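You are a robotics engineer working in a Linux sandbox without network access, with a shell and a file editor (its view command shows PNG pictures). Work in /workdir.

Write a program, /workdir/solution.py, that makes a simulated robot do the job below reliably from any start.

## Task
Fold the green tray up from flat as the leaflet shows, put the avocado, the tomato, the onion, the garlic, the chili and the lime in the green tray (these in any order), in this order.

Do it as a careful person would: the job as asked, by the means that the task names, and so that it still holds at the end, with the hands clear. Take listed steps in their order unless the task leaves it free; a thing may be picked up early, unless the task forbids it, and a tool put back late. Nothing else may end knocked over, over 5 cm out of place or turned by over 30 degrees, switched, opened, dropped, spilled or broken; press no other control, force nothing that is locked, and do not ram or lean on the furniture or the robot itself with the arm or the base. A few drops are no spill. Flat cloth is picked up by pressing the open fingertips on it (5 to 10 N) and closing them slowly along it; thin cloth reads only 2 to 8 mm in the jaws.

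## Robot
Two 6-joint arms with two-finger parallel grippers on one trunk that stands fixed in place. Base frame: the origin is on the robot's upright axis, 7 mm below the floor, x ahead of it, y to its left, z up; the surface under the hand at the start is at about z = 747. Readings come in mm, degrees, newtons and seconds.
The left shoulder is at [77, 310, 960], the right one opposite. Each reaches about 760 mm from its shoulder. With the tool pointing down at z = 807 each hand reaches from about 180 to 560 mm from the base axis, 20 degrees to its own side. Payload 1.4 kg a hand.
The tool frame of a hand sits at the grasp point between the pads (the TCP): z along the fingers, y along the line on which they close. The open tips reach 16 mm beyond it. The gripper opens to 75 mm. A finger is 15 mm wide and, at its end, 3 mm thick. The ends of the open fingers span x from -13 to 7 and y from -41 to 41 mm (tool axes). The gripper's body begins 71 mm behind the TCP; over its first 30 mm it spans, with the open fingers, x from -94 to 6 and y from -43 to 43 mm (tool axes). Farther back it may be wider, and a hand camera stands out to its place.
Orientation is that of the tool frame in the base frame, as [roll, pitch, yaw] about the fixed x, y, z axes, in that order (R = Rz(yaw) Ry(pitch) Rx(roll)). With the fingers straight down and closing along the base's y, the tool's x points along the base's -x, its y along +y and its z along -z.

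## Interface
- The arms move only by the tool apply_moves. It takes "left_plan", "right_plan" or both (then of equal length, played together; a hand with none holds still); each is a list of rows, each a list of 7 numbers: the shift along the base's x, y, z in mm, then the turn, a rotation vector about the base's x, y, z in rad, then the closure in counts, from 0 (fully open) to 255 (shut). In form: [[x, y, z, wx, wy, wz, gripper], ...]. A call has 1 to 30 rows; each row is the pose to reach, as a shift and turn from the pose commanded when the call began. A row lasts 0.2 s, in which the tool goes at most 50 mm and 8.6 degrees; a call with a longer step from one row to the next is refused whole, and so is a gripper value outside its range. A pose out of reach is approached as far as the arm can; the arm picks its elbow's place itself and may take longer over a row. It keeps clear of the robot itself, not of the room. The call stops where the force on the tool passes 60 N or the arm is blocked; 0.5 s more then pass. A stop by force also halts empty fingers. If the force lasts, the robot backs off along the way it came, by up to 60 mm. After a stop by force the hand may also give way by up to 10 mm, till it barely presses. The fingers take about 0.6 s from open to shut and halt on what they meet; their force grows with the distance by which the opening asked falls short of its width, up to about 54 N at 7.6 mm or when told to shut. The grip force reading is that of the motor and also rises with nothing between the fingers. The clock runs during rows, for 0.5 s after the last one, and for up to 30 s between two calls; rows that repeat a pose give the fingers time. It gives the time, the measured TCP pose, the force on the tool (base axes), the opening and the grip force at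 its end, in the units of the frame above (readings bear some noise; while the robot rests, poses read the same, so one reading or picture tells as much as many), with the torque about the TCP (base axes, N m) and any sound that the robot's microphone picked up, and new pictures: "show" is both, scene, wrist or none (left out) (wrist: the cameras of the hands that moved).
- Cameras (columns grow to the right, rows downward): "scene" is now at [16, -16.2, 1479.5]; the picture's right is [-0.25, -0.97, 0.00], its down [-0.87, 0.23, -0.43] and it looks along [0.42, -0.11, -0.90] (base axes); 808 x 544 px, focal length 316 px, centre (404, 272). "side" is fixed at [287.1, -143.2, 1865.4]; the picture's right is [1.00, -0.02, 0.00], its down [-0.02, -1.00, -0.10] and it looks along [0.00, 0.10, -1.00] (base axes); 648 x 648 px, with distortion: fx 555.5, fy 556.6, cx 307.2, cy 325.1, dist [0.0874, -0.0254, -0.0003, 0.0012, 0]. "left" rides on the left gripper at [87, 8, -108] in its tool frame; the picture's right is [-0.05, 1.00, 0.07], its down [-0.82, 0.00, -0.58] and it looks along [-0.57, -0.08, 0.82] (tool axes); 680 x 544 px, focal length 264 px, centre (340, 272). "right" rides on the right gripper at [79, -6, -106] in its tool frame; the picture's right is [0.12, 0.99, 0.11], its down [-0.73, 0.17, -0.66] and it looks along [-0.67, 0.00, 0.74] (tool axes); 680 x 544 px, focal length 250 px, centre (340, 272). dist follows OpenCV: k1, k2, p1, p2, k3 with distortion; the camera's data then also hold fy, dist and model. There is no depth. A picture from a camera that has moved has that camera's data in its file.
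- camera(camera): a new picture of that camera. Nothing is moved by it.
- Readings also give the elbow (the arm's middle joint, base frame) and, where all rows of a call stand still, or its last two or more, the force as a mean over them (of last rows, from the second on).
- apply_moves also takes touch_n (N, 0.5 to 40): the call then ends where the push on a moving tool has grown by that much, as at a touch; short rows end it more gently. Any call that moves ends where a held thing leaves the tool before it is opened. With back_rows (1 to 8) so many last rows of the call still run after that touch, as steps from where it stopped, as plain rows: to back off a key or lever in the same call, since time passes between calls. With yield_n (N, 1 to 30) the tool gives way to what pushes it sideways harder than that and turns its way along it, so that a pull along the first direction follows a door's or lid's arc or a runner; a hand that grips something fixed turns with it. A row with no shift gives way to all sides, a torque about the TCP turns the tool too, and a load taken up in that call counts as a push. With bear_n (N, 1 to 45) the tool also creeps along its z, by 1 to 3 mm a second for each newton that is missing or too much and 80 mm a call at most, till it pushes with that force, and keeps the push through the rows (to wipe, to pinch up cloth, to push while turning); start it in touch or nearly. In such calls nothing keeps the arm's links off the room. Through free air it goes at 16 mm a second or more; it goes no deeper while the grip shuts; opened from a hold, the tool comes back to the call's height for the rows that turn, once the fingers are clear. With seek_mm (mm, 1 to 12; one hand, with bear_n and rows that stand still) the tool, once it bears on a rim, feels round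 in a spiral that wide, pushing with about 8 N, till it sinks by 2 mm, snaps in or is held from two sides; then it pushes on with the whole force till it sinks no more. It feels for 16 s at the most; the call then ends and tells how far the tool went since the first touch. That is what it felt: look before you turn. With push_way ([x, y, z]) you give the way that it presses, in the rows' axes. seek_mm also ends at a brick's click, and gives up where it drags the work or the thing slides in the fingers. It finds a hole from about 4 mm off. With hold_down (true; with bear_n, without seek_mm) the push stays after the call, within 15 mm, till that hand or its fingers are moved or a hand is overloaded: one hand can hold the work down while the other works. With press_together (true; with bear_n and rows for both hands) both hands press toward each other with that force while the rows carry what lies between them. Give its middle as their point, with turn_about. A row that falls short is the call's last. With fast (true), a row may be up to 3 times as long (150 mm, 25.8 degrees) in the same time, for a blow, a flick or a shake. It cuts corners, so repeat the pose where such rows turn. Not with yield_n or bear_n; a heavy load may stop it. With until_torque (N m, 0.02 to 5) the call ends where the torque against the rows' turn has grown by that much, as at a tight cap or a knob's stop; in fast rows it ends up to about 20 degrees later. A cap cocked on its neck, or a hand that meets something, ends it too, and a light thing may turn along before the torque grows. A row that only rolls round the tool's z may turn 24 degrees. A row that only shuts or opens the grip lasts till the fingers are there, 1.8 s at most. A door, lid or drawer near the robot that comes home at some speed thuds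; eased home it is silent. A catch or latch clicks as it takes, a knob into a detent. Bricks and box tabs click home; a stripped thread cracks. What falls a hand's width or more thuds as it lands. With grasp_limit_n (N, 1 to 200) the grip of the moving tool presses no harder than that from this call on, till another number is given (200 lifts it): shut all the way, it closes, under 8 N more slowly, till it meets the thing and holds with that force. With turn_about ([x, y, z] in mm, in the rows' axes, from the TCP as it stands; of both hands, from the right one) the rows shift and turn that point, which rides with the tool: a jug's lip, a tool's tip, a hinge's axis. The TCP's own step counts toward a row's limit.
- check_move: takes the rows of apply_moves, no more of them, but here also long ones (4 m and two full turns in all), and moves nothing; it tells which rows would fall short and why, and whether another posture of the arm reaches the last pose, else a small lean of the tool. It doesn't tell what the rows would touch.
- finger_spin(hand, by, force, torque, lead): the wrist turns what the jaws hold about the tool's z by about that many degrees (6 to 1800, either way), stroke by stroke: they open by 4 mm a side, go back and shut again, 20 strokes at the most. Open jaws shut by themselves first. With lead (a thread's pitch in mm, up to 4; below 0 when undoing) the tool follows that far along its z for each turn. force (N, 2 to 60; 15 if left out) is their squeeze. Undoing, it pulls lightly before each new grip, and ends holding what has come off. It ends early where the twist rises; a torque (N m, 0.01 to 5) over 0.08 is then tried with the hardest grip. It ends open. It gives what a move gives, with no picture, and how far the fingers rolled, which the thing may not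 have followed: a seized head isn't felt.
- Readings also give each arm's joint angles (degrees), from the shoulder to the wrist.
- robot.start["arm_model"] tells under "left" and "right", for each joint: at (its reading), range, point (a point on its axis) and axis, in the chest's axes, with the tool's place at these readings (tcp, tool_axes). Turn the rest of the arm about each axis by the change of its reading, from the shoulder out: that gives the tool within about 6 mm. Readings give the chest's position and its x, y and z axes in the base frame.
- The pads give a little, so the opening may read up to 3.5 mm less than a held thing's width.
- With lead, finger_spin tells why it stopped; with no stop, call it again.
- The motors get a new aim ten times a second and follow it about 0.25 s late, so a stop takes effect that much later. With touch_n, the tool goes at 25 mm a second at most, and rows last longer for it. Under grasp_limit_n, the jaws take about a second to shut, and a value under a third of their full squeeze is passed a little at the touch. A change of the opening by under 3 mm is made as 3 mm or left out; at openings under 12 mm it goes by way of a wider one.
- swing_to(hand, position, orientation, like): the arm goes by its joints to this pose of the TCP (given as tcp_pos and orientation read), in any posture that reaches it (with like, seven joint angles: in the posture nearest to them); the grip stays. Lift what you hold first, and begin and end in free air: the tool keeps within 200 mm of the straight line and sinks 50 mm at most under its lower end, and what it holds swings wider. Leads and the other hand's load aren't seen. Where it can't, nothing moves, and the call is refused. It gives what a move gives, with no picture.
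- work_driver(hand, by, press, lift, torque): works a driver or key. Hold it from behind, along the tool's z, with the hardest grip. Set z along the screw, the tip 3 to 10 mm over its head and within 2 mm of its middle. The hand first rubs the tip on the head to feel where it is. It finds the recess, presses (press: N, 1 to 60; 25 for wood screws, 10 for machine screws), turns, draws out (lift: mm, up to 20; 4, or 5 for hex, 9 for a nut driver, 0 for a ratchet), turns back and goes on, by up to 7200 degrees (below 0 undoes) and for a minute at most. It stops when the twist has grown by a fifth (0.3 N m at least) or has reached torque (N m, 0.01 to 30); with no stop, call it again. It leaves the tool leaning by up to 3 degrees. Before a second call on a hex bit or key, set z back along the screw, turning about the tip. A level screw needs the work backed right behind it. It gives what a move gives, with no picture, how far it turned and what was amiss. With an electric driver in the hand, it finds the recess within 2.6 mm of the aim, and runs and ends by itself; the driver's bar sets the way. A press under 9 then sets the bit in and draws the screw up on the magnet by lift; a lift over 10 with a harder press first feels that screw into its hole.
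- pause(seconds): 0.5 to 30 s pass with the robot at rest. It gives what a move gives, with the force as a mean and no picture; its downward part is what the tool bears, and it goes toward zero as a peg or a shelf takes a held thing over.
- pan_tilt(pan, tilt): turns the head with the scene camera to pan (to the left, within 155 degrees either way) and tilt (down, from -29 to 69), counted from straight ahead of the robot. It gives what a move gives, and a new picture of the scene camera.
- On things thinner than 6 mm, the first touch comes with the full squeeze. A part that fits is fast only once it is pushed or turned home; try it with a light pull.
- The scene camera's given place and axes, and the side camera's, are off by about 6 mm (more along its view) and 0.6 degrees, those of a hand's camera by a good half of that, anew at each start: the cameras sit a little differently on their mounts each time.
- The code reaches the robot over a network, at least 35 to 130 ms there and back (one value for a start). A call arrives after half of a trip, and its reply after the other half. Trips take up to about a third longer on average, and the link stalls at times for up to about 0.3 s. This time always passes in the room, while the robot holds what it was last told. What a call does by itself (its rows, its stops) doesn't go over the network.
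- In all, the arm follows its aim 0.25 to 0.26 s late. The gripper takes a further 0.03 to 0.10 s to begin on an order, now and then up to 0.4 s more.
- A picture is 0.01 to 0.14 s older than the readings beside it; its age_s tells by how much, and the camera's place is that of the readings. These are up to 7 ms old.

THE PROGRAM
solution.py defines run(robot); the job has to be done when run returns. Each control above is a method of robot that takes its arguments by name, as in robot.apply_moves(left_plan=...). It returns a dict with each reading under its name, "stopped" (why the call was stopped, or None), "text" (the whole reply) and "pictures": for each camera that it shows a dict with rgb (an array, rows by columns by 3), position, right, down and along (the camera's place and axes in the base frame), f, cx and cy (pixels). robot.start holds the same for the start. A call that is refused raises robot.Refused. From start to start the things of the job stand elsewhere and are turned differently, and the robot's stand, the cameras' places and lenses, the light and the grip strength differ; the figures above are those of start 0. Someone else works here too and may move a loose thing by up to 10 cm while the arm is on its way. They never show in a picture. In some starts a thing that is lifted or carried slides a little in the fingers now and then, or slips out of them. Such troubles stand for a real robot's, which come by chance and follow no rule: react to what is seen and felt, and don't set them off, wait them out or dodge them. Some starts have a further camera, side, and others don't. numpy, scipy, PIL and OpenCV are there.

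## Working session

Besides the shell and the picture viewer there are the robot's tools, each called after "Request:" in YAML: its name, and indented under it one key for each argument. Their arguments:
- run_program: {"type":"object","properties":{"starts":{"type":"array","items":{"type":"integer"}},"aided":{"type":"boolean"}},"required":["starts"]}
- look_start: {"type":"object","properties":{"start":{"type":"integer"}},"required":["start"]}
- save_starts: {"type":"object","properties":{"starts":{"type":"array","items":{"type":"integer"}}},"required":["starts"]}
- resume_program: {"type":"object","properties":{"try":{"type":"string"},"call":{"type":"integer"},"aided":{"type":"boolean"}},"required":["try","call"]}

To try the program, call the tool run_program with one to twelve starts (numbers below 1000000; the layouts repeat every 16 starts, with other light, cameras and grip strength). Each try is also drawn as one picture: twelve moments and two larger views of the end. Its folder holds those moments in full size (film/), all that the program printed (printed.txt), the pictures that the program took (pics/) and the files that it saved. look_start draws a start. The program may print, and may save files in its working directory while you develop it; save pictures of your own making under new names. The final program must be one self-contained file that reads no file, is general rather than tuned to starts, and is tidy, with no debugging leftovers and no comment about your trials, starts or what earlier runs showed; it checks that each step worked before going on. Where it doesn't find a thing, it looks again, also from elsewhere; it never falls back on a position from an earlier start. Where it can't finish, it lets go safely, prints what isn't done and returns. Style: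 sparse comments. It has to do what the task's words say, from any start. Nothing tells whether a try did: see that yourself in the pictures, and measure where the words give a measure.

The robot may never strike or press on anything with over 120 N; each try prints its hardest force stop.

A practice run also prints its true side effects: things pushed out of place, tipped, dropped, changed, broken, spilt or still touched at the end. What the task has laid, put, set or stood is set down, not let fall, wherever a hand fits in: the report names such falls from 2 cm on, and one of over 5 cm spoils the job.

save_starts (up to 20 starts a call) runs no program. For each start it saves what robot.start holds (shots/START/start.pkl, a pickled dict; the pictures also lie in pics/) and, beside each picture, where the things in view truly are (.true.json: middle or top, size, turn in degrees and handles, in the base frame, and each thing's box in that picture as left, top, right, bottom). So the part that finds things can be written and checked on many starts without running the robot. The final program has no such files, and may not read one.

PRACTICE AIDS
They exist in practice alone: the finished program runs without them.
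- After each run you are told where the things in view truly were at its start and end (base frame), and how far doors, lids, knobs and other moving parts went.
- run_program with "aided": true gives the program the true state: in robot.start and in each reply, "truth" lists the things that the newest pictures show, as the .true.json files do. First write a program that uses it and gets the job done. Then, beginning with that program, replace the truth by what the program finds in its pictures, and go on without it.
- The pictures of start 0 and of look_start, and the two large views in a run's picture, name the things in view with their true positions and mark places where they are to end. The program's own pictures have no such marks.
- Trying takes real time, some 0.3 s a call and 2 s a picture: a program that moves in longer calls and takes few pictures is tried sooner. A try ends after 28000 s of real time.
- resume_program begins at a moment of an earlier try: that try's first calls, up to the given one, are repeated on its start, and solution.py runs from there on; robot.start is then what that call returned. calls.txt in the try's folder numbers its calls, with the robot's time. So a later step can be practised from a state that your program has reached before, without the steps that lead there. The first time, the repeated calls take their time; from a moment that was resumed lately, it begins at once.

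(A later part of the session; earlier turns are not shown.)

```bash
cd /workdir && cat src/40_motion.py
```

```text
# ---------------------------------------------------------------- moving

OPEN = 75.
TIP = np.array([.5, 0, 16.])
WORLD = 0 * Z, np.eye(3)


class Arm:
    """Moves a point of the tool through waypoints, which are given in a frame and inherit what they leave out."""

    def __init__(self, body, hand):
        self.body, self.hand, self.side = body, hand, SIDE[hand]
        self.command, self.width, self.adrift = read_pose(body.reading, hand), OPEN, False
        self.frame, self.point, self.R, self.queue = WORLD, TIP, DOWN, []
        self.sideways = turn(-90 * self.side * Z) @ DOWN

    def opening(self):
        return self.body.reading[self.hand + '_grip_width']

    def force(self):
        return self.body.reading[self.hand + '_wrist_force'] @ self.frame[1]

    def tool(self):
        return self.body.belief.tool(self.hand, self.body.reading)

    def where(self):
        (p, R), (origin, axes) = self.tool(), self.frame
        return (p + R @ self.point - origin) @ axes

    def use(self, frame=None):
        """Takes waypoints in this frame from now on; by default that of the tray as it now stands."""
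        frame = frame or self.body.belief.tray()
        self.frame, self.R, self.point = frame, frame[1].T @ self.frame[1] @ self.R, TIP
        return self

    def joints(self, at, R, point=TIP, push=0 * Z):
        origin, axes = self.frame
        return self.body.belief.joints_for(self.hand, origin + axes @ (at - R @ point), axes @ R, axes @ push, point)

    def reaching(self, at, R=DOWN):
        """The orientation R, leant away from the shoulder as far as it takes to reach a point in the room."""
        away = np.array([at[0] - 60, at[1] - 300 * self.side, 0])
        return turn(np.clip((norm(away) - 435) / 4, 0, 55) * np.cross(unit(away), Z)) @ R

    def add(self, at, R=None, point=None, push=0 * Z, width=None, step=40.):
        self.R = self.R if R is None else R
        self.point = self.point if point is None else point
        self.width = self.width if width is None else width
        p, R = forward(self.hand, self.joints(at, self.R, self.point, push)[0])[:2]
        self.queue.append((p, R, self.width, step))

    def to(self, at, R=None, point=None, push=0 * Z, width=None, step=40., **options):
        self.add(at, R, point, push, width, step)
        return self.run(**options)

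    def grip(self, width, force):
        self.width = width
        self.queue.append((*self.command, width, 40.))
        self.run(grasp_limit_n=force)
        return self.opening()

    def rows(self):
        rows, (p0, R0) = [], self.command
        for p, R, width, step in self.queue:
            spin = turn_of(R @ R0.T)
            n = max(1, int(np.ceil(max(norm(p - p0) / step, norm(spin) / np.clip(step / 2.5, 2, 8)) - 1e-6)))
            rows += [(p0 + (p - p0) * k / n, turn(spin * k / n) @ R0, width, step) for k in range(1, n + 1)]
            p0, R0 = p, R
        return rows

    def plan(self, rows):
        p0, R0 = self.command
        return {self.hand + '_plan': [np.r_[p - p0, turn_of(R @ R0.T) * RAD, 255 * (1 - width / OPEN)].tolist()
                                      for p, R, width, _ in rows]}

    def played(self, rows, reply):
        self.command = read_pose(reply, self.hand) if reply['stopped'] else rows[-1][:2]
        self.adrift |= bool(reply['stopped']) or 'out of reach' in reply['text']

    def run(self, **options):
        """Plays the waypoints. Returns whether a touch that was asked for ended them."""
        while self.queue:
            rows = self.rows()
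            rows, self.queue = rows[:30], rows[30:]
            reply = self.body.call('apply_moves', **self.plan(rows), **options)
            self.played(rows, reply)
            if 'held thing left' in reply['text']:
                row = re.search(r'stopped in row (\d+)', reply['text'])
                self.queue = rows[min(int(row[1]), len(rows)) - 1 if row else -1:] + self.queue
            elif reply['stopped']:
                self.queue = []
                if 'touch_n' not in options:
                    raise Failed('the %s arm was stopped: %s' % (self.hand, reply['stopped']))
                return True
        return False

    def rise(self, height):
        """Goes straight up till the fingertips are at least that high over the table."""
        self.use(WORLD)
        at, level = self.where(), self.body.belief.tray()[0][2] + height
        if at[2] < level - 5:
            self.to([at[0], at[1], level])
        if self.adrift:
            self.command, self.adrift = read_pose(self.body.reading, self.hand), False

    def park(self):
        self.rise(130)
        rest = np.array([300, 470 * self.side, self.body.belief.tray()[0][2] + 210])
        if norm(self.where() - rest) > 15:
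            self.to(rest, DOWN)


class Body:
    def __init__(self, robot):
        self.robot, self.reading, self.belief = robot, robot.start, Belief()
        self.arms = {SIDE[hand]: Arm(self, hand) for hand in HANDS}
        self.clicks, self.leaflet, self.table_edge, self.things = 0, None, None, {}

    def call(self, control, **arguments):
        reply = getattr(self.robot, control)(**arguments)
        if 'time_s' in reply:
            self.reading = reply
        self.clicks += sum(line.count('click') for line in reply['text'].splitlines() if line.startswith('heard'))
        return reply

    def run_both(self):
        """Plays both arms' waypoints together, one to a row."""
        arms = list(self.arms.values())
        rows = [arm.queue for arm in arms]
        for arm in arms:
            arm.queue = []
        for i in range(0, len(rows[0]), 30):
            reply = self.call('apply_moves', **arms[0].plan(rows[0][i:i + 30]), **arms[1].plan(rows[1][i:i + 30]))
            for arm, own in zip(arms, rows):
                arm.played(own[i:i + 30], reply)
            if reply['stopped']:
                raise Failed('the arms were stopped: %s' % reply['stopped'])

    def park(self):
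        for arm in sorted(self.arms.values(), key=lambda a: -a.tool()[0][2]):
            arm.park()

    def view(self, camera):
        return self.belief.place(View(camera, {**self.reading, **self.call('camera', camera=camera)}))

    def look(self, camera, shift=.5, ranges=None):
        view = self.view(camera)
        view.hits, view.misses = self.belief.update(view, shift, ranges)
        view.fits = view.hits > max(60, view.misses)
        return view
```

```bash
cd /workdir && cat src/50_scene.py src/55_slide.py
```

```text
# ---------------------------------------------------------------- the table and the things on it

# Half length, half width, height over width; redness and blueness beside the card's, brightness beside the table's.
KINDS = {'garlic': (23, 23, .8, (.47, .24, .1)), 'avocado': (44, 28, .95, (.36, 0, -1.05)),
         'tomato': (27, 27, .78, (1.35, -.25, -1)), 'onion': (26, 26, 1, (1.04, .4, -1.15)),
         'lime': (27, 23, .96, (.29, -.7, 0)), 'chili': (32, 12, .85, (0, -.36, -.4))}
DECK_HIDES = 210.  # up to this x the robot's own deck hides the table from the head
LEAFLET_UP = np.array([sin(30), 0, cos(30)])
LEAFLET = Solid([y * Y + v * LEAFLET_UP for y in (-214, 214) for v in (0, 306)] + box([190], (-214, 214), [0]))
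LEAFLET_INK = np.array([y * Y + v * LEAFLET_UP for y, v in ((-128.5, 64), (25, 71), (155, 193))])


def disc(radius):
    return cv2.getStructuringElement(cv2.MORPH_ELLIPSE, (2 * int(radius) + 1,) * 2)


def unlikeness(colours):
    return np.stack([norm((colours - np.float32(kind[3])) * np.float32([1, .7, .4])) for kind in KINDS.values()], -1)


def search_tray(belief, view):
    """Finds the tray, as far as it is folded, anywhere in a picture of the head camera."""
    level, pitch = belief.x[2], 6
    xs, ys = np.arange(-60, 1000, pitch), np.arange(-750, 751, pitch)
    plane = np.reshape(box(xs, ys, [level]), (len(xs), len(ys), 3))
    red = sample(view.colour[..., 0], view.project(plane))
    card = np.percentile(red[40:-50, 60:-60], 8)
    green = (np.clip((card + .24 - red) / .1, -1, 1) * view.shows(plane)).astype(np.float32)
    best = -np.inf, None
    for yaw in range(-90, 90, 2):
        shape = np.zeros((101, 101), np.uint8)
        for solid in panel_solids(pose_panels(belief.x[:3], turn(yaw * Z), belief.x[belief.FOLD])):
            flat = (view.on_level(view.project(solid.points), level) - belief.x[:3])[:, 1::-1] / pitch + 50
            cv2.fillConvexPoly(shape, cv2.convexHull(flat.round().astype(np.int32)), 1)
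        pattern = 2 * shape.astype(np.float32) - cv2.dilate(shape, disc(5))
        _, score, _, (col, row) = cv2.minMaxLoc(cv2.matchTemplate(green, pattern, cv2.TM_CCORR))
        best = max(best, (score / abs(pattern).sum(), (xs[row + 50], ys[col + 50], yaw)))
    if best[0] > .4:
        belief.forget(belief.TRAY[[0, 1, 3]], [25, 25, 6], best[1])
    return best[0] > .4


def find_leaflet(view, level):
    """The leaflet's board, placed by its three dark green drawings."""
    ink = cv2.erode((view.colour[..., 0] < view.card[0] + .24).astype(np.uint8), disc(1))
    _, _, stats, centres = cv2.connectedComponentsWithStats(ink)
    areas = stats[:, cv2.CC_STAT_AREA] * (stats[:, cv2.CC_STAT_AREA] < 5000)
    triples = np.reshape(list(itertools.permutations(centres[areas >= max(60, np.sort(areas)[-12:][0])], 3)), (-1, 3, 2))
    seen = view.on_level(triples, level + LEAFLET_INK[:, 2:]) @ [1, 1j, 0]
    drawn = LEAFLET_INK @ [1, 1j, 0]
    spin = np.exp(1j * np.angle(seen @ np.conj(drawn - drawn.mean())))
    feet = seen - spin[:, None] * drawn
    error = feet.std(1) + 100 * (spin.real < .3)
    if error.min(initial=np.inf) < 15:
        foot = feet[error.argmin()].mean()
        return LEAFLET.placed(np.array([foot.real, foot.imag, level]), turn(np.angle(spin[error.argmin()], deg=True) * Z))


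def find_table_edge(belief, view):
    """The table's near edge as a direction into the table and a distance along that."""
    origin, card = belief.x[:3], view.cover(panel_solids(belief.panels()), 12).astype(np.float32)
    along, edges = np.arange(-400, 401, 10.), [(.06, X, DECK_HIDES)]
    for yaw in np.arange(-35, 35.1, .5):
        inward, sideways, _ = turn(yaw * Z).T
        points = origin - np.arange(90, 300, 2.)[:, None, None] * inward + along[:, None] * sideways
        uv = view.project(points)
        colours, plain = sample(view.colour, uv), ((sample(card, uv) == 0) & (points[..., 0] > DECK_HIDES))[2:-2]
        steps = np.sort(np.where(plain, norm(colours[4:] - colours[:-4]), 9), axis=1)
        step = steps[np.arange(len(steps)), plain.sum(1) // 4] * (plain.sum(1) > 25)
        edges.append((step.max(), inward, points[2 + step.argmax(), 0] @ inward))
    return max(edges, key=lambda e: e[0])[1:]


class Thing:
    """A vegetable, taken as an ellipsoid that lies on a level."""

    def __init__(self, name, shape, level):
        x, y, self.yaw, a, b = shape
        self.name, self.radii = name, np.array([a, b, b * KINDS[name][2]])
        self.centre, self.axes = np.array([x, y, level + self.radii[2]]), turn(self.yaw * Z)

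    def extent(self, direction):
        return norm(direction @ self.axes * self.radii)

    def gap(self, points):
        d = points - self.centre
        return norm(d) * (1 - 1 / (norm(d @ self.axes / self.radii) + 1e-9))

    def graze(self, eye, rays):
        """By how much each ray misses the surface."""
        start, way = ((v @ self.axes) / self.radii for v in (eye - self.centre, rays))
        return self.gap(eye - rays * (way @ start / dot(way, way))[:, None])


def fit_thing(view, name, outline, middle, level):
    a, b, ratio, _ = KINDS[name]
    rays, at = view.rays(outline), view.on_level(middle, level + b * ratio)
    yaw = np.angle((((view.on_level(outline, at[2]) - at) @ [1, 1j, 0]) ** 2).sum(), deg=True) / 2

    def thing(shape):
        return Thing(name, [*shape[:3], *np.exp(shape[3:]) * [a, b]], level)

    def misfit(shape):
        return np.r_[np.arcsinh(thing(shape).graze(view.eye, rays) / 1.5), 14 * shape[3:], 25 * (shape[3] - shape[4]), (shape[2] - yaw) / 100]

    fit = least_squares(misfit, [*at[:2], yaw, .02, 0], x_scale=[1, 1, 5, .03, .03], max_nfev=30)
    return thing(fit.x), np.mean(abs(fit.fun[:-4])) / 2 + 2 * abs(fit.x[3:]).sum()


class Tabletop:
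    """A picture, prepared for finding vegetables on the table."""

    def __init__(self, view, belief, leaflet):
        self.view, self.level = view, belief.x[2]
        self.hidden = view.cover(view.robot + [leaflet] * bool(leaflet), 5) | view.cover(panel_solids(belief.panels()), 3)
        self.colour = view.colour - np.float32([*view.card[:2], 0])
        uv = np.stack(np.meshgrid(*(np.arange(0, n, 4) for n in view.size)), -1)
        spots, small = view.on_level(uv, self.level) - belief.x[:3], self.colour[::4, ::4]
        plain = ~self.hidden[::4, ::4] & (abs(spots[..., 0] - 150) < 450) & (abs(spots[..., 1]) < 800)
        sure = plain & (abs(spots[..., 0] - 120) < 220) & (abs(spots[..., 1]) < 520)
        self.table = usual = np.median(small[sure] if sure.sum() > 300 else small.reshape(-1, 3), axis=0)
        for tolerance, span in ((.1, 8), (.06, 5)):
            weights = (plain & (norm((small - self.table) * [1, 1, .35]) < tolerance)).astype(np.float32)[..., None]
            sums = cv2.GaussianBlur(np.dstack([(small - usual) * weights, weights]), (0, 0), span * (2 if view.name in HANDS else 1))
            self.table = usual + sums[..., :3] / (sums[..., 3:] + .01)
        self.table = cv2.resize(self.table, tuple(view.size))
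        change = self.colour - self.table
        self.colour = np.maximum(self.colour - self.table * np.float32(Z), np.float32([-9, -.8, -1.3]))
        self.bare = norm(cv2.blur(change, (3, 3)) * [1, 1, .3]) < .12
        self.bold = norm(change * [1, 1, .3]) > .21
        self.pale = (cv2.blur(change @ np.float32([0, 1.4, .6]), (3, 3)) > .07) & (change[..., 2] > -.5)
        self.grain = 3 if view.name in HANDS else 1
        self.likeliest = unlikeness(cv2.GaussianBlur(self.colour, (0, 0), self.grain))[..., 1:].argmin(-1) + 1

    def find(self, name):
        view, (a, b), kind = self.view, KINDS[name][:2], list(KINDS).index(name)
        stands_out = (self.pale if name == 'garlic' else self.bold) & ~self.hidden
        core = (stands_out & ((self.likeliest == kind) | (name == 'garlic'))).astype(np.uint8)
        core = cv2.morphologyEx(cv2.morphologyEx(core, cv2.MORPH_CLOSE, disc(self.grain)), cv2.MORPH_OPEN, disc(self.grain))
        found = [(None, 2.5)]
        for contour in cv2.findContours(core | cv2.dilate(core, disc(2)) & stands_out, cv2.RETR_EXTERNAL, cv2.CHAIN_APPROX_NONE)[0]:
            outline = contour[::max(1, len(contour) // 50), 0]
            middle = outline.mean(0)
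            at, outward = view.on_level(middle, self.level + b), unit(outline - middle)
            scale = view.f / ((at - view.eye) @ view.axes[:, 2])
            if not (.2 < cv2.contourArea(contour) / (np.pi * a * b * scale ** 2) < 4 and 120 < at[0] < 950 and abs(at[1]) < 900):
                continue
            beside, ring = (tuple(np.clip(outline + r * outward + .5, 0, view.size - 1).astype(int).T[::-1]) for r in (2.5, 14 * scale))
            free = view.inside(outline) & ~self.hidden[beside] & ~self.bold[beside]
            bare = (self.bare[ring] & ~self.hidden[ring]).sum() / max((~self.hidden[ring]).sum(), 1)
            if free.mean() > .3 and bare > .35:
                thing, doubt = fit_thing(view, name, (outline + .3 * outward)[free], middle, self.level)
                colour = np.median(sample(self.colour, (outline + middle) / 2), axis=0)
                found.append((thing, doubt + 1 - bare + 1.5 * unlikeness(colour)[kind]))
        return min(found, key=lambda f: f[1])[0]


def head_views(body):
    """Turns the head to ever other views of the table, with the arms out of the way."""
    body.park()
    for pan, tilt, reach in ((0, 62, None), (25, 55, (230, 620)), (-25, 55, (420, 650))):
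        for arm in body.arms.values() if reach else ():
            arm.use(WORLD).to([reach[0], reach[1] * arm.side, body.belief.x[2] + 230], DOWN)
        body.call('pan_tilt', pan=pan, tilt=tilt)
        yield body.view('scene')


def find_tray(body):
    for view in head_views(body):
        if search_tray(body.belief, view) and body.belief.update(view)[0] > 100:
            return
    raise Failed('the tray was not found')


def survey(body, names):
    """Finds the leaflet, the table's edge and the named vegetables."""
    belief, body.things = body.belief, {}
    for view in head_views(body):
        belief.update(view, 3)
        body.leaflet = find_leaflet(view, belief.x[2]) or body.leaflet
        body.table_edge = body.table_edge or find_table_edge(belief, view)
        top = Tabletop(view, belief, body.leaflet)
        body.things.update({n: thing for n in names if n not in body.things and (thing := top.find(n))})
        if len(body.things) == len(names) and body.leaflet:
            return


# ---------------------------------------------------------------- laying the blank ready

def calibrate(body, arm):
    """Looks at the flat blank from several postures, which shows how far the arm's readings are off."""
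    belief, s = body.belief, arm.side
    for along, height, yaw, lean in ((90, 110, 0, (0, 0)), (20, 70, 0, (-15, -20)), (130, 70, 20, (15, 15)), (0, 70, 50, (-25, 0)),
                                     (110, 80, 90, (15, -10)), (20, 60, 90, (0, 25)), (60, 40, 90, (-20, 0))):
        origin, axes = belief.tray()
        at = origin + axes @ [np.clip(370 - origin[0], -85, 0), s * along, height]
        R = turn([s * lean[0], lean[1], 0]) @ turn(-s * yaw * Z) @ DOWN
        for _ in range(8):
            if arm.use(WORLD).joints(at, R)[1] > 6:
                arm.to(at, R, width=0)
                belief.sight_fingertips(body.look(arm.hand, .05))
                break
            at = at + 25 * unit([160 - at[0], 300 * s - at[1], 0]) + 4 * Z
    arm.park()


def plan_slide(body):
    """A way (rows of x, y, yaw) past the other things to where both arms can fold the blank, and what hinders there."""
    pitch, half = np.array([8, 10, 2.5]), np.array([20, 20, 24])
    poses = body.belief.x[[0, 1, 3]] + (np.stack(np.indices(2 * half + 1), -1) - half) * pitch
    middle, spin = poses @ [1, 1j, 0], np.exp(1j * poses[..., 2] * RAD)

    def placed(x, y):
        at = middle + spin * (x + 1j * y)
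        return np.stack([at.real, at.imag, np.full(at.shape, body.belief.x[2])], -1)

    def overlap(point, radius, areas):
        at = (point @ [1, 1j, 0] - middle) / spin
        beyond = [np.stack([abs(at.real) - x, abs(at.imag) - y], -1) for x, y in areas]
        return np.maximum(radius - np.min([norm(np.maximum(b, 0)) + np.minimum(b.max(-1), 0) for b in beyond], axis=0), 0)

    blank, work = ((140, 212), (88, 246)), ((144, 216), (92, 250), (30, 276), (168, 110))
    toll, crowding = np.zeros(middle.shape), {}
    for name, thing in body.things.items():
        ends = [thing.centre + s * (thing.radii[0] - thing.radii[1]) * thing.axes[:, 0] for s in (1, -1)]
        toll += np.max([overlap(end, thing.radii[1] + 8, blank) for end in ends], axis=0) ** 2 / 20
        crowding[name] = np.max([overlap(end, thing.radii[1] + 12, work) for end in ends], axis=0)
    if body.leaflet:
        foot = np.linspace(*body.leaflet.points[[0, 2]], 18)
        toll += np.max([overlap(point, 25, blank) for point in foot], axis=0) ** 2 / 4
    inward, edge = body.table_edge
    overhang = np.max([edge - placed(-HALF_WIDTH, y) @ inward for y in (-100, 100)], axis=0)
    stretch = np.array([[norm((placed(x, s * y) - [60, 300 * s, 0])[..., :2]) - 490 for x, y in ((140, 90), (120, 193), (45, 115))]
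                        for s in (1, -1)])
    faults = [overhang + 10, stretch[:, 0].min(0), *stretch[:, 1:].max(1), 2 * (388 - poses[..., 0]),
              1.5 * (abs(poses[..., 2]) - 3), *crowding.values()]
    steps = norm(np.stack(np.indices((3, 3, 3)), -1) - 1) * 4
    cost = np.full(toll.shape, 1e9)
    cost[tuple(half)] = 0
    for _ in range(40):
        cost = np.minimum(cost, grey_erosion(cost, structure=-steps, mode='nearest') + toll)
    total = cost + toll + sum(np.maximum(fault, 0) ** 2 for fault in faults)
    cells = [np.add(np.unravel_index(total[1:-1, 1:-1, 1:-1].argmin(), 2 * half - 1), 1)]
    cost = np.pad(cost, 1, constant_values=np.inf)
    while (cells[-1] != half).any():
        around = cost[tuple(slice(i, i + 3) for i in cells[-1])] + np.where(steps, steps, np.inf)
        cells.append(cells[-1] + np.unravel_index(around.argmin(), around.shape) - 1)
    return np.array([poses[tuple(cell)] for cell in cells[::-1]]), [n for n in crowding if crowding[n][tuple(cells[0])] > 14]


def slide_blank(body, way, press=5):
    """Slides the blank with a fingertip on each end. The wrists lag under the drag and catch up as the press eases."""
    belief, tracks = body.belief, {}
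    way = uniform_filter1d(np.pad(np.repeat(way, 3, axis=0), ((4, 4), (0, 0)), 'edge'), 9, axis=0)
    for s, arm in body.arms.items():
        choices = [np.array([[x, y, belief.x[2]] + turn(yaw * Z) @ spot for x, y, yaw in way])
                   for spot in box((-50, 0, 50), (160 * s, 218 * s), [CARD])]
        track = tracks[s] = min(choices, key=lambda t: max(abs(norm(t[:, :2] - [60, 300 * s]) - 350).max(), 420 - t[:, 0].min()))
        arm.rise(100)
        arm.to(track[0] + 100 * Z, arm.reaching(track[0]), width=0, grasp_limit_n=10)
        arm.add(track[0] + 12 * Z)
        arm.add(track[0], step=5)
        arm.to(track[0], push=-press * Z, step=5)
    for s, arm in body.arms.items():
        for last, at in zip(tracks[s], tracks[s][1:]):
            arm.add(at, arm.reaching(at), push=press * (.5 * (at - last) / max(norm(at - last), 2.5) - Z))
        for share in np.linspace(1, 0, 10):
            arm.add(at, push=-press * share * Z)
        for height in (.5, 1, 1.5, 2, 3, 5, 10, 30, 65, 100):
            arm.add(at + height * Z)
    body.run_both()
    belief.x[[0, 1, 3]] = way[-1]
    body.look('scene', 20)
    for hand in HANDS:
        body.look(hand, 2)
```

```bash
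cd /workdir && cat src/60_fold.py; cat dev/hook.py dev/mk.sh dev/e32.py dev/lg.sh dev/last.sh dev/ov.py dev/base.py dev/dry.py dev/sheet.py
```

```text
# ---------------------------------------------------------------- folding

def leaning_out(arm, angle):
    return turn(-angle * arm.side * X) @ arm.sideways


def at_end(arm, inward, height):
    """A point on the tray's middle line, given from the fold of the end wall on the arm's side."""
    return np.array([0, arm.side * (HALF_LENGTH - inward), height])


def inspect(body, arm, ranges, shift=4):
    """Looks along the tray from beyond its end, where the walls, the ears and the end flap all show."""
    for attempt in range(3):
        if attempt:
            find_tray(body)
        arm.rise(105)
        arm.use().to([0, arm.side * 170, 110], leaning_out(arm, 15))
        if body.look(arm.hand, shift, ranges).fits:
            return
    raise Failed('the tray does not look as it should')


def hold_down(body, arm):
    """Keeps the tray in place with a fingertip on its floor."""
    spot = np.array([0, arm.side * 85, CARD])
    if norm(arm.use().where() - spot) > 25:
        body.arms[-arm.side].park()
        inspect(body, arm, {})
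        arm.use().to(spot + 100 * Z, leaning_out(arm, 22), width=0, grasp_limit_n=10)
        arm.to(spot + 12 * Z)
        arm.to(spot - Z, step=6)
        arm.to(spot, push=-30 * Z, step=8)


def pinch_wall(body, arm, sx):
    """Starts a long wall: one fingertip holds the floor down while the other finger levers the wall's edge up."""
    inward, y, rest = -sx * arm.sideways[0, 1] * Y, 70 * arm.side, body.belief.angle('wall', sx)
    roll, squeeze, press, foot = (18, 22, 38, 68) if rest < 6 else (30, 24, 38, 68) if rest < 17 else (40, 30, 32, 74)

    def rolled(angle):
        return turn(-sx * angle * Y) @ arm.sideways

    arm.use().add([sx * (foot + 39.5), y, 70], rolled(-2.3), width=OPEN)
    arm.to([sx * (foot + 39.5), y, 10])
    body.look(arm.hand)
    arm.use().to([sx * (foot + 39.5), y, 0], step=5)
    arm.to([sx * (foot + 17.5), y, 2.4], point=TIP + 22 * inward, push=-press * Z, step=8)
    width = arm.grip(0, squeeze)
    pivot, push = np.array([sx * (foot + (OPEN - width) / 2), y, CARD]), np.array([-sx * .18, 0, -1]) * press
    if width > 20:
        for angle in np.linspace(0, roll, 6):
            arm.add(pivot, rolled(angle), TIP + (width / 2 + 2) * inward, push, step=8)
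        arm.run()
        pivot[0] = sx * min(abs(pivot[0]) + width - arm.opening(), 84)
        for angle in np.linspace(roll, 8, 4):
            arm.add(pivot, rolled(angle), TIP + (arm.opening() / 2 + 2) * inward, -press * angle / roll / 2 * Z, step=15)
    arm.to(pivot, step=15)
    arm.to(pivot + 5 * Z, width=OPEN)
    arm.add([sx * 108, y, 25], rolled(0), TIP)
    arm.to([sx * 108, y, 100])
    inspect(body, arm, {('wall', sx): (0, 85)}, 6)


def crease_wall(body, arm, sx, far):
    """Folds a started wall far over and holds it there, so that it springs back to nearly upright."""
    belief, y = body.belief, arm.side * 97
    rest = belief.angle('wall', sx)

    def behind(angle):
        return np.array([sx * (HALF_WIDTH + 42 * cos(angle) + 5 * sin(angle)), y, 1.5 + 42 * sin(angle) - 3 * cos(angle)])

    def under_edge(angle, gap):
        return np.array([sx * (HALF_WIDTH + WALL * cos(angle) + gap), y, WALL * sin(angle) - 14])

    arm.rise(85)
    arm.use().to([*under_edge(rest, 14)[:2], 85], leaning_out(arm, 15 * (sx > 0)), width=0, grasp_limit_n=10)
    arm.add(under_edge(rest, 14), step=20)
    for angle in np.arange(rest, 80, 10):
        arm.add(under_edge(angle, 5), push=-4 * sx * X, step=8)
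    for angle in np.linspace(90, far, 7):
        arm.add(behind(angle), push=8 * np.array([-sx * sin(angle), 0, cos(angle)]), step=10)
    arm.to(behind(far), push=np.array([-sx * 8, 0, -20]), step=8)
    arm.to(behind(far - 6), push=np.array([-sx * 5, 0, -8]), step=8)
    body.call('pause', seconds=10)
    for angle in np.linspace(far - 6, 60, 6):
        arm.add(behind(angle), step=15)
    arm.to(behind(60) + 50 * Z)
    inspect(body, arm, {('wall', sx): (10, 110), ('ear', sx, arm.side): (-45, 5), ('ear', sx, -arm.side): (-20, 0)})


def fold_ear(body, arm, sx, far):
    """Sweeps an ear well past square, so that it stays turned in."""
    wall, rest = body.belief.angle('wall', sx), body.belief.angle('ear', sx, arm.side)

    def behind(angle, along=52, up=24):
        return np.array([sx * (HALF_WIDTH + up * cos(wall) - along * sin(angle) * sin(wall)), arm.side * (EAR_ROOT + along * cos(angle)),
                         1.5 + up * sin(wall) + along * sin(angle) * cos(wall)])

    arm.rise(90)
    arm.use().to([*behind(rest - 25)[:2], 90], leaning_out(arm, 20), width=0, grasp_limit_n=10)
    arm.add(behind(rest - 25) + 8 * Z, step=20)
    for angle in np.linspace(rest - 10, far, 11):
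        arm.add(behind(angle), step=10)
    for angle in np.linspace(far, 40, 7):
        arm.add(behind(angle), step=15)
    arm.to([*behind(40)[:2], 95])
    inspect(body, arm, {('ear', sx, arm.side): (-20, 100)})


def lift_flap(body, arm, far):
    """Lifts an end flap by the hold of a finger's pad on its edge, till it keeps a bend."""
    sy = arm.side
    arm.rise(95)
    arm.use().to(at_end(arm, -122, 95), turn(-8 * sy * X) @ DOWN, TIP + 18 * sy * Y, width=36)
    arm.to(at_end(arm, -120, 25))
    body.look(arm.hand, 1)
    arm.use().to(at_end(arm, -117, 8), point=TIP + 18 * sy * Y)
    arm.to(at_end(arm, -117, -2), step=5)
    arm.add(at_end(arm, -FLAP, -1), push=-7 * sy * Y, step=8)
    arm.add(at_end(arm, -FLAP, 8), push=-7 * sy * Y, step=2)
    for angle in np.linspace(12, far, 5):
        radius = FLAP - angle / 16
        arm.add(at_end(arm, -radius * cos(angle), radius * sin(angle)), push=np.array([0, -5 * sy, 1.5]), step=5)
    arm.run()
    for angle, radius in ((36, 110), (24, 112), (20, 125)):
        arm.add(at_end(arm, -radius * cos(angle), radius * sin(angle)), step=10)
    arm.run()
    inspect(body, arm, {('outer', sy): (0, 70), ('rim', sy): (-5, 15)})


def roll_over(body, arm):
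    """Sweeps the flap up and over the ears with the back of a finger, and ends with the jaws astride the double wall."""
    sy = arm.side

    def sweep(inward, height, width, push):
        arm.add(at_end(arm, inward, height), DOWN, TIP - sy * (width / 2 + 1.5) * Y, np.array([0, -sy * push[0], push[1]]), width, 6)

    p, R = pose_panels(0 * Z, np.eye(3), body.belief.x[Belief.FOLD])['inner', sy]
    _, y, z = p + R @ at_end(arm, 14 - FLAP, -12)
    start = (HALF_LENGTH - sy * y, z) if z > 45 else (-120, 5)
    arm.rise(110)
    arm.use().to(at_end(arm, start[0], 115), DOWN, width=0, grasp_limit_n=200)
    arm.add(at_end(arm, start[0], start[1] + 20), step=20)
    sweep(*start, 0, (0, 0))
    for inward, height, width, push in ((-108, 5, 0, (4, 0)), (-99, 27, 0, (4, 1)), (-87, 46, 0, (4, 1)), (-72, 63, 0, (4, 1)),
                                        (-54, 76, 0, (4, 1)), (-26, 79, 0, (4, 0)), (0, 82, 0, (4, 0)), (20, 80, 25, (4, 0)),
                                        (34, 72, 46, (3, -2))):
        if inward > start[0]:
            sweep(inward, min(height, max(z - 4, 64)) if z > 45 else height, width, push)
    for inward, height, width, down in ((38, 60, 50, 4), (38, 50, 49, 4), (36, 42, 45, 4), (32, 34, 36, 4), (26, 27, 28, 4),
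                                        (30, 20, 33, 1), (30, 10, 33, 1)):
        sweep(inward, height, width, (0, -down))
        arm.run()


def lock_tabs(body, arm):
    """Squeezes the double wall till its tabs stand over their slots, lets them sink in and presses them home."""
    def rock(inward, height):
        for angle in (6, -6, 0):  # rocking lets the inner wall creep along the pad
            arm.add(at_end(arm, inward, height), turn(angle * Y) @ DOWN, step=5)
        arm.run()

    arm.to(at_end(arm, 13, 11), point=TIP, step=6)
    for _ in range(5):
        arm.to(at_end(arm, 6, 11), width=0, step=2, grasp_limit_n=200)
        rock(4, 12)
        if arm.opening() < 10.5:
            break
        arm.grip(arm.opening() + 4, 200)
    arm.grip(0, 10)
    rock(3.4, 4)
    arm.to(at_end(arm, 3.4, 8), step=6)
    arm.grip(40, 200)
    arm.to(at_end(arm, 3.4, 110))
    inspect(body, arm, {('outer', arm.side): (0, 100), ('rim', arm.side): (0, 110), ('inner', arm.side): (0, 120),
                        ('ear', 1, arm.side): (75, 100), ('ear', -1, arm.side): (75, 100)})
    if body.belief.angle('outer', arm.side) > 78:
        arm.use().to(at_end(arm, 5, 80), arm.sideways, width=0, grasp_limit_n=10)
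        arm.to(at_end(arm, 5, 59), step=6)
        for force in (8, 16, 26):
            arm.to(at_end(arm, 5, 57), push=-force * Z, step=6)
        arm.to(at_end(arm, 5, 57), step=6)
        arm.to(at_end(arm, 5, 90))


def until(done, steps, trouble):
    """Yields one step after another while the work is not done."""
    for step in steps:
        if done():
            return
        yield step
    if not done():
        raise Failed(trouble)


def raise_walls(body, near, far):
    angle = body.belief.angle
    for sx, arm in ((1, near), (-1, far)):
        body.arms[-arm.side].park()
        inspect(body, arm, {})
        for _ in until(lambda: angle('wall', sx) > 32, range(9), 'a long wall would not come up'):
            pinch_wall(body, arm, sx)
    for sx in (1, -1):
        for depth in until(lambda: angle('wall', sx) > 79, (146, 149, 152, 156), 'a long wall does not stay up'):
            hold_down(body, far)
            crease_wall(body, near, sx, depth)


def tuck_ears(body, arm):
    hold_down(body, body.arms[-arm.side])
    inspect(body, arm, {('ear', sx, arm.side): (-45, 100) for sx in (1, -1)})
    for sx in (1, -1):
        for depth in until(lambda: body.belief.angle('ear', sx, arm.side) > 50, (132, 140, 148), 'an ear does not stay in'):
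            hold_down(body, body.arms[-arm.side])
            fold_ear(body, arm, sx, depth)


def close_end(body, arm):
    belief, sy, clicks = body.belief, arm.side, body.clicks
    for _ in until(lambda: body.clicks >= clicks + 2, range(4), 'the tabs of the %s end did not click home' % arm.hand):
        hold_down(body, body.arms[-sy])
        if belief.angle('outer', sy) > 78:
            arm.use().to(at_end(arm, 13, 90), DOWN, width=44)
        else:
            tuck_ears(body, arm)
            for height in until(lambda: belief.angle('outer', sy) > 6.5, (48, 52, 55, 58), 'an end flap would not come up'):
                hold_down(body, body.arms[-sy])
                lift_flap(body, arm, height)
            hold_down(body, body.arms[-sy])
            roll_over(body, arm)
        lock_tabs(body, arm)
    shut = [HINGES.index(name) for name in (('outer', sy), ('rim', sy), ('inner', sy), ('ear', 1, sy), ('ear', -1, sy))]
    belief.forget(Belief.FOLD[shut], 1, 90)


def lay_ready(body):
    for _ in range(4):
        survey(body, KINDS)
        way, hindering = plan_slide(body)
        if len(way) <= 2:
            return
        slide_blank(body, way)


def fold_tray(body):
    find_tray(body)
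    for arm in body.arms.values():
        calibrate(body, arm)
    lay_ready(body)
    origin, axes = body.belief.tray()
    near, far = sorted(body.arms.values(), key=lambda a: norm((origin + axes @ [140, 90 * a.side, 0])[:2] - [60, 300 * a.side]))
    raise_walls(body, near, far)
    tuck_ears(body, near)
    for arm in (far, near):
        close_end(body, arm)
    body.park()


import pickle, glob, time, sys
np.set_printoptions(precision=1, suppress=True, linewidth=220)
_log = None
def log(*a):
    global _log
    if _log is None: _log = open('log.txt', 'a')
    print(*a, file=_log, flush=True)
def short(n):
    if n[0] == 'wall': return 'B' if n[1] > 0 else 'F'
    if n[0] == 'ear': return ('l' if n[2] > 0 else 'r') + ('b' if n[1] > 0 else 'f')
    return ('L' if n[1] > 0 else 'R') + {'outer': 'o', 'rim': 't', 'inner': 'i'}[n[0]]
def truename(n, flip):
    fb = lambda s: 'back' if s * flip > 0 else 'front'; lr = lambda s: 'left' if s * flip > 0 else 'right'
    if n[0] == 'wall': return 'green tray %s wall' % fb(n[1])
    if n[0] == 'ear': return 'green tray %s %s ear' % (lr(n[2]), fb(n[1]))
    return 'green tray %s %s' % (lr(n[1]), {'outer': 'outer wall', 'rim': 'wall top', 'inner': 'inner wall'}[n[0]])
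_Body = Body
class Body(_Body):
    def __init__(self, robot):
        _Body.__init__(self, robot); self.n = 0; self.truth = {}; self.extra = {}; self.note(robot.start); self.resumed = False
        for f in sorted(glob.glob('/workdir/runs/*/state2.pk'))[::-1] if self.reading['time_s'] else []:
            with open(f, 'rb') as fh:
                try:
                    while True:
                        k, st = pickle.load(fh)
                        if abs(k[0] - self.reading['time_s']) < 1.2 and np.abs(np.subtract(k[1], self.key()[1])).max() < 2 and (not self.resumed or st[0] <= globals().get('AT', 1e9)): best = st; self.resumed = True
                except EOFError: pass
            if self.resumed:
                self.n, self.truth, self.extra, bel, arms = best; self.belief.__dict__.update(bel)
                for s in arms: self.arms[s].__dict__.update(arms[s]); self.arms[s].queue = []
                log('resumed', f, self.n); break
        assert self.resumed or not self.reading['time_s']
        import atexit; atexit.register(self.save); self.n = globals().get('AT', self.n) if self.resumed else 0
    def key(self): return (self.reading['time_s'], [round(v) for h in HANDS for v in self.reading[h + '_tcp_pos']])
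    def save(self):
        with open('state2.pk', 'ab') as f:
            pickle.dump((self.key(), (self.n, self.truth, self.extra, {k: v for k, v in self.belief.__dict__.items() if k != 'seen'},
                                      {s: {k: v for k, v in a.__dict__.items() if k != 'body'} for s, a in self.arms.items()})), f)
    def note(self, r):
        self.now = {t['name']: t for t in r.get('truth', [])}; self.truth.update(self.now)
    def call(self, control, **kw):
        self.save(); self.n += 1
        r = _Body.call(self, control, **kw); self.note(r)
        if control == 'apply_moves':
            f = sys._getframe(1)
            while f.f_code.co_name in ('run', 'to', 'grip', 'run_both') and f.f_back.f_code.co_name != '<module>': f = f.f_back
            with open('moves.txt', 'a') as fh:
                for h in HANDS:
                    if h + '_plan' in kw: a = self.arms[SIDE[h]]; print('#%d' % self.n, f.f_code.co_name, h[0], a.where().round().astype(int), 'w%.1f' % a.opening(), 'g%.0f' % r[h + '_gripper_force'], a.force().round().astype(int), file=fh)
        extra = [l for l in r['text'].split('\n') if l and not l.startswith(('left_', 'right_', 'chest', 'head', 'time_s', 'left joints', 'right joints', 'taken', 'stops so far'))]
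        if extra and (control != 'check_move' or 'short' in r['text']): log('  #%d' % self.n, ' | '.join(extra).replace('the force on the tool changed by as much as was asked; the commanded pose now lies on the row\'s line, as far along as the tool got', 'touch').replace('out of reach, approached as far as the arm can', 'OOR')[:170])
        return r
    def look(self, camera, shift=.5, ranges=None, tag=None):
        B = self.belief; before = B.x.copy(), B.cov.copy(), dict(B.card)
        v = _Body.look(self, camera, shift, ranges)
        r = dict(v.reading); pic = dict(r['pictures'][camera]); pic['rgb'] = cv2.imencode('.png', pic['rgb'], [cv2.IMWRITE_PNG_COMPRESSION, 1])[1]; r['pictures'] = {camera: pic}
        pickle.dump((camera, r, shift, ranges, before), open('look%03d.pk' % self.n, 'wb'))
        self.report(tag or (lambda f: f.f_back.f_code.co_name if f.f_code.co_name == 'inspect' else '~' + f.f_code.co_name)(sys._getframe(1)), camera, '%d/%d' % (v.hits, v.misses), ranges)
        return v
    def view(self, camera):
        v = _Body.view(self, camera); B = self.belief
        if sys._getframe(1).f_code.co_name != 'look':
            r = dict(v.reading); pic = dict(r['pictures'][camera]); pic['rgb'] = cv2.imencode('.png', pic['rgb'], [cv2.IMWRITE_PNG_COMPRESSION, 1])[1]; r['pictures'] = {camera: pic}
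            pickle.dump((camera, r, 3, None, (B.x.copy(), B.cov.copy(), dict(B.card))), open('view%03d.pk' % self.n, 'wb'))
        return v
    def peek(self, camera, tag=''):
        self.call('camera', camera=camera); self.report(tag, camera, '', None, False)
    def report(self, tag, camera, text, ranges, est=True):
        B = self.belief; t = self.truth.get('green tray'); flip = -1 if t and t['yaw'] > 0 else 1; out = []
        for n in HINGES:
            a = B.angle(*n); tr = self.now.get(truename(n, flip), {}).get('now'); old = self.extra.get(n, (0, 0))
            if (ranges and n in ranges) or abs(a - old[0]) > 2.5 or (tr is not None and (abs(tr - old[1]) > 1.5 or (est and abs(tr - a) > 5))):
                out.append(short(n) + ('%.0f' % a if est else '') + ('' if tr is None else '(%.0f)' % tr)); self.extra[n] = a, old[1] if tr is None else tr
        if est: out.append('T%s' % B.x[:4].round(0).astype(int))
        if camera in HANDS:
            a = self.arms[SIDE[camera]]; p, R = a.tool(); o, T = B.tray()
            out.append('tip%s w%.0f F%s' % (((p + R @ a.point - o + (B.x[B.JITTER[:3]] if est else 0)) @ T).round(0).astype(int), a.opening(), a.force().round(0).astype(int)))
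        log('#%d %s %s %s' % (self.n, tag, camera[0], text), *out)

_survey, _plan_slide = survey, plan_slide
def survey(body, *a, **k):
    r = _survey(body, *a, **k); t = body.truth.get('green tray'); off = body.belief.x[:3] - t['centre'] + 1.5 * Z if t else 0 * Z
    log('#%d survey T' % body.n, body.belief.x[:4].round(), 'off', off.round(), '' if body.leaflet else 'NOLEAF', 'edge%.0f' % body.table_edge[1], *[n[0] + str((g.centre - off - (body.truth[n]['centre'] if n in body.truth else 0))[:2].round().astype(int)) for n, g in body.things.items()]); return r
def plan_slide(body):
    r = _plan_slide(body); log('  plan', r[0][0].round(), r[0][-1].round(), r[1]); return r
#!/bin/bash
cat /workdir/src/*.py /workdir/dev/hook.py "$@" > /workdir/solution.py
def run(robot):
    body=Body(robot)
    try: fold_tray(body)
    except Failed as e: log('FAILED',e); print(e)
    survey(body,KINDS)
    for n,t in body.things.items():
        arm=body.arms[1 if t.centre[1]>body.belief.x[1] else -1]; R=arm.reaching(t.centre); arm.rise(120)
        at=t.centre-110*R[:,2]; at[2]=max(at[2],body.belief.x[2]+110); arm.use(WORLD).to(at,arm.reaching(at),width=OPEN); body.view(arm.hand)
    body.park()
#!/bin/bash
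cat ${1:-$(/workdir/dev/last.sh)}/log.txt | grep -v " ~calibrate \| ~pinch_wall \| ~lift_flap \| ~slide_blank [sl]" | sed 's/\.0,/,/g; s/\.0\]/]/g; s/\. / /g; s/\.\]/]/g; s/  */ /g; s/\[ /[/g; s/ (the readings are.*//; s/the force on the tool passed its limit at//; s/the arm would meet//; s/ tip\[-*[0-9] -*1[67][0-9] 1[01][0-9]\].*//' | cut -c1-150 | head -${2:-70}
#!/bin/bash
ls -d /workdir/runs/* | sort | tail -${1:-1}
# ov.py RUN n1 n2 ... : redo these looks and draw them
exec(open('/workdir/dev/base.py').read())
def redo(run,n):
    cam,r,shift,ranges,(x,cov,cg)=pickle.load(open(f'{run}/look{n:03d}.pk','rb')); p=r['pictures'][cam]; p['rgb']=cv2.imdecode(p['rgb'],1)
    B=Belief(); B.x,B.cov,B.card=x,cov,cg; v=View(cam,r); t=time.time(); g=B.update(v,shift,ranges)
    print(n,*g,B.x[:4],B.x[B.FOLD],'sd',np.sqrt(np.diag(B.cov))[B.FOLD].round(),'%.1fs'%(time.time()-t)); return B,v
if __name__=='__main__':
    run=sorted(glob.glob('/workdir/runs/'+sys.argv[1]+('' if '_' in sys.argv[1] else '*')))[0]
    ims=[overlay(*redo(run,int(n))) for n in sys.argv[2:]]; c=min(len(ims),3 if len(ims)!=4 else 2); grid(ims,c,min(680,1440//c))
import os; os.environ['OMP_NUM_THREADS']='1'; os.environ['OPENBLAS_NUM_THREADS']='1'
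import glob,pickle,sys,time,json
for _f in sorted(glob.glob('/workdir/src/*.py')): exec(compile(open(_f).read(),_f,'exec'))
np.set_printoptions(precision=1,suppress=True,linewidth=200)
def overlay(B,v,S=1):
    im=cv2.resize((255*(v.reading['pictures'][v.name]['rgb'][...,::-1]/255.)**.7).astype(np.uint8),None,fx=S,fy=S,interpolation=cv2.INTER_CUBIC); s=B.seen
    for sol in v.robot:
        d=(sol.points-v.eye)@v.axes[:,2]
        if d.min()>5: cv2.polylines(im,[cv2.convexHull(((v.project(sol.points)+.5)*S).astype(np.int32))],True,(255,128,0),1)
    for uv,g,d in zip(v.project(s['points']),s['good'],s['due']):
        if g or d: cv2.circle(im,tuple((((uv+.5)*S-.5)*16).astype(int).tolist()),20,(0,255,255) if g and d else (255,255,255) if g else (0,0,255),-1,cv2.LINE_AA,4)
    return im
def grid(ims,cols,w,name='a'):
    ims=[cv2.resize(i,(w,int(w*ims[0].shape[0]/ims[0].shape[1])),interpolation=cv2.INTER_AREA) for i in ims]
    while len(ims)%cols: ims.append(ims[0]*0)
    cv2.imwrite(f'/workdir/view/{name}.png',np.vstack([np.hstack(ims[i:i+cols]) for i in range(0,len(ims),cols)]))
"""Dry run of solution.py against an ideal robot: catches typos before a real try."""
import os; os.environ['OMP_NUM_THREADS']='1'; os.environ['OPENBLAS_NUM_THREADS']='1'
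import sys,pickle,json,glob,runpy,numpy as np
from scipy.spatial.transform import Rotation as Rot
st=int(sys.argv[1]); s=pickle.load(open(f'/workdir/shots/{st}/start.pkl','rb'))
d={}
for f in glob.glob(f'/workdir/shots/{st}/pics/*.true.json'):
    for t in json.load(open(f))['things']: d[t['name']]=t
s['truth']=list(d.values())
class R:
    class Refused(Exception): pass
    start=s
    def __init__(s_): s_.r=dict(s,text='')
    def __getattr__(s_,n):
        def f(**k):
            r=s_.r=dict(s_.r)
            if n=='swing_to': r[k['hand']+'_tcp_pos']=k['position']; r[k['hand']+'_orientation']=k['orientation']
            if n=='apply_moves':
                for h in('left','right'):
                    if h+'_plan' in k:
                        w=k[h+'_plan'][-1]; r[h+'_tcp_pos']=list(np.add(r[h+'_tcp_pos'],w[:3]))
                        r[h+'_orientation']=list((Rot.from_rotvec(w[3:6])*Rot.from_euler('xyz',r[h+'_orientation'],degrees=True)).as_euler('xyz',degrees=True))
            return r
        return f
os.system('rm -rf /tmp/dry'); os.makedirs('/tmp/dry'); os.chdir('/tmp/dry')
g={}; exec(compile(open('/workdir/solution.py').read(),'solution.py','exec'),g)
def upd(self,view,shift=0,ranges=None):
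    for n,(a,b) in (ranges or {}).items(): self.x[self.FOLD[g['HINGES'].index(n)]]=.25*a+.75*b
    return 200,0
g['Belief'].update=upd
if len(sys.argv)>2:
    init=g['Belief'].__init__
    def i2(self): init(self); self.x[:4]=385,0,745,0
    g['Belief'].__init__=i2
g['run'](R()); print('dry ok')
import sys,cv2,numpy as np,os
# sheet.py out cols width [x0,y0,x1,y1] files...
out,cols,w=sys.argv[1],int(sys.argv[2]),int(sys.argv[3]); fs=sys.argv[4:]; crop=None; ims=[]
for f in fs:
    if f=='-': crop=None; continue
    if not f.endswith('.png'): crop=list(map(int,f.split(','))); continue
    im=cv2.imread(f)
    if crop: im=im[crop[1]:crop[3],crop[0]:crop[2]]
    im=cv2.resize(im,(w,int(w*im.shape[0]/im.shape[1])),interpolation=cv2.INTER_CUBIC if w>im.shape[1] else cv2.INTER_AREA)
    im=(255*(im/255.)**0.75).astype(np.uint8)
    cv2.putText(im,os.path.basename(f)[:-4],(4,14),0,.45,(0,255,255),1); ims.append(im)
h=max(i.shape[0] for i in ims)
ims=[np.vstack([i,np.zeros((h-i.shape[0],w,3),np.uint8)]) for i in ims]
while len(ims)%cols: ims.append(np.zeros_like(ims[0]))
cv2.imwrite('/workdir/view/'+out+'.png',np.vstack([np.hstack(ims[i:i+cols]) for i in range(0,len(ims),cols)]))
```

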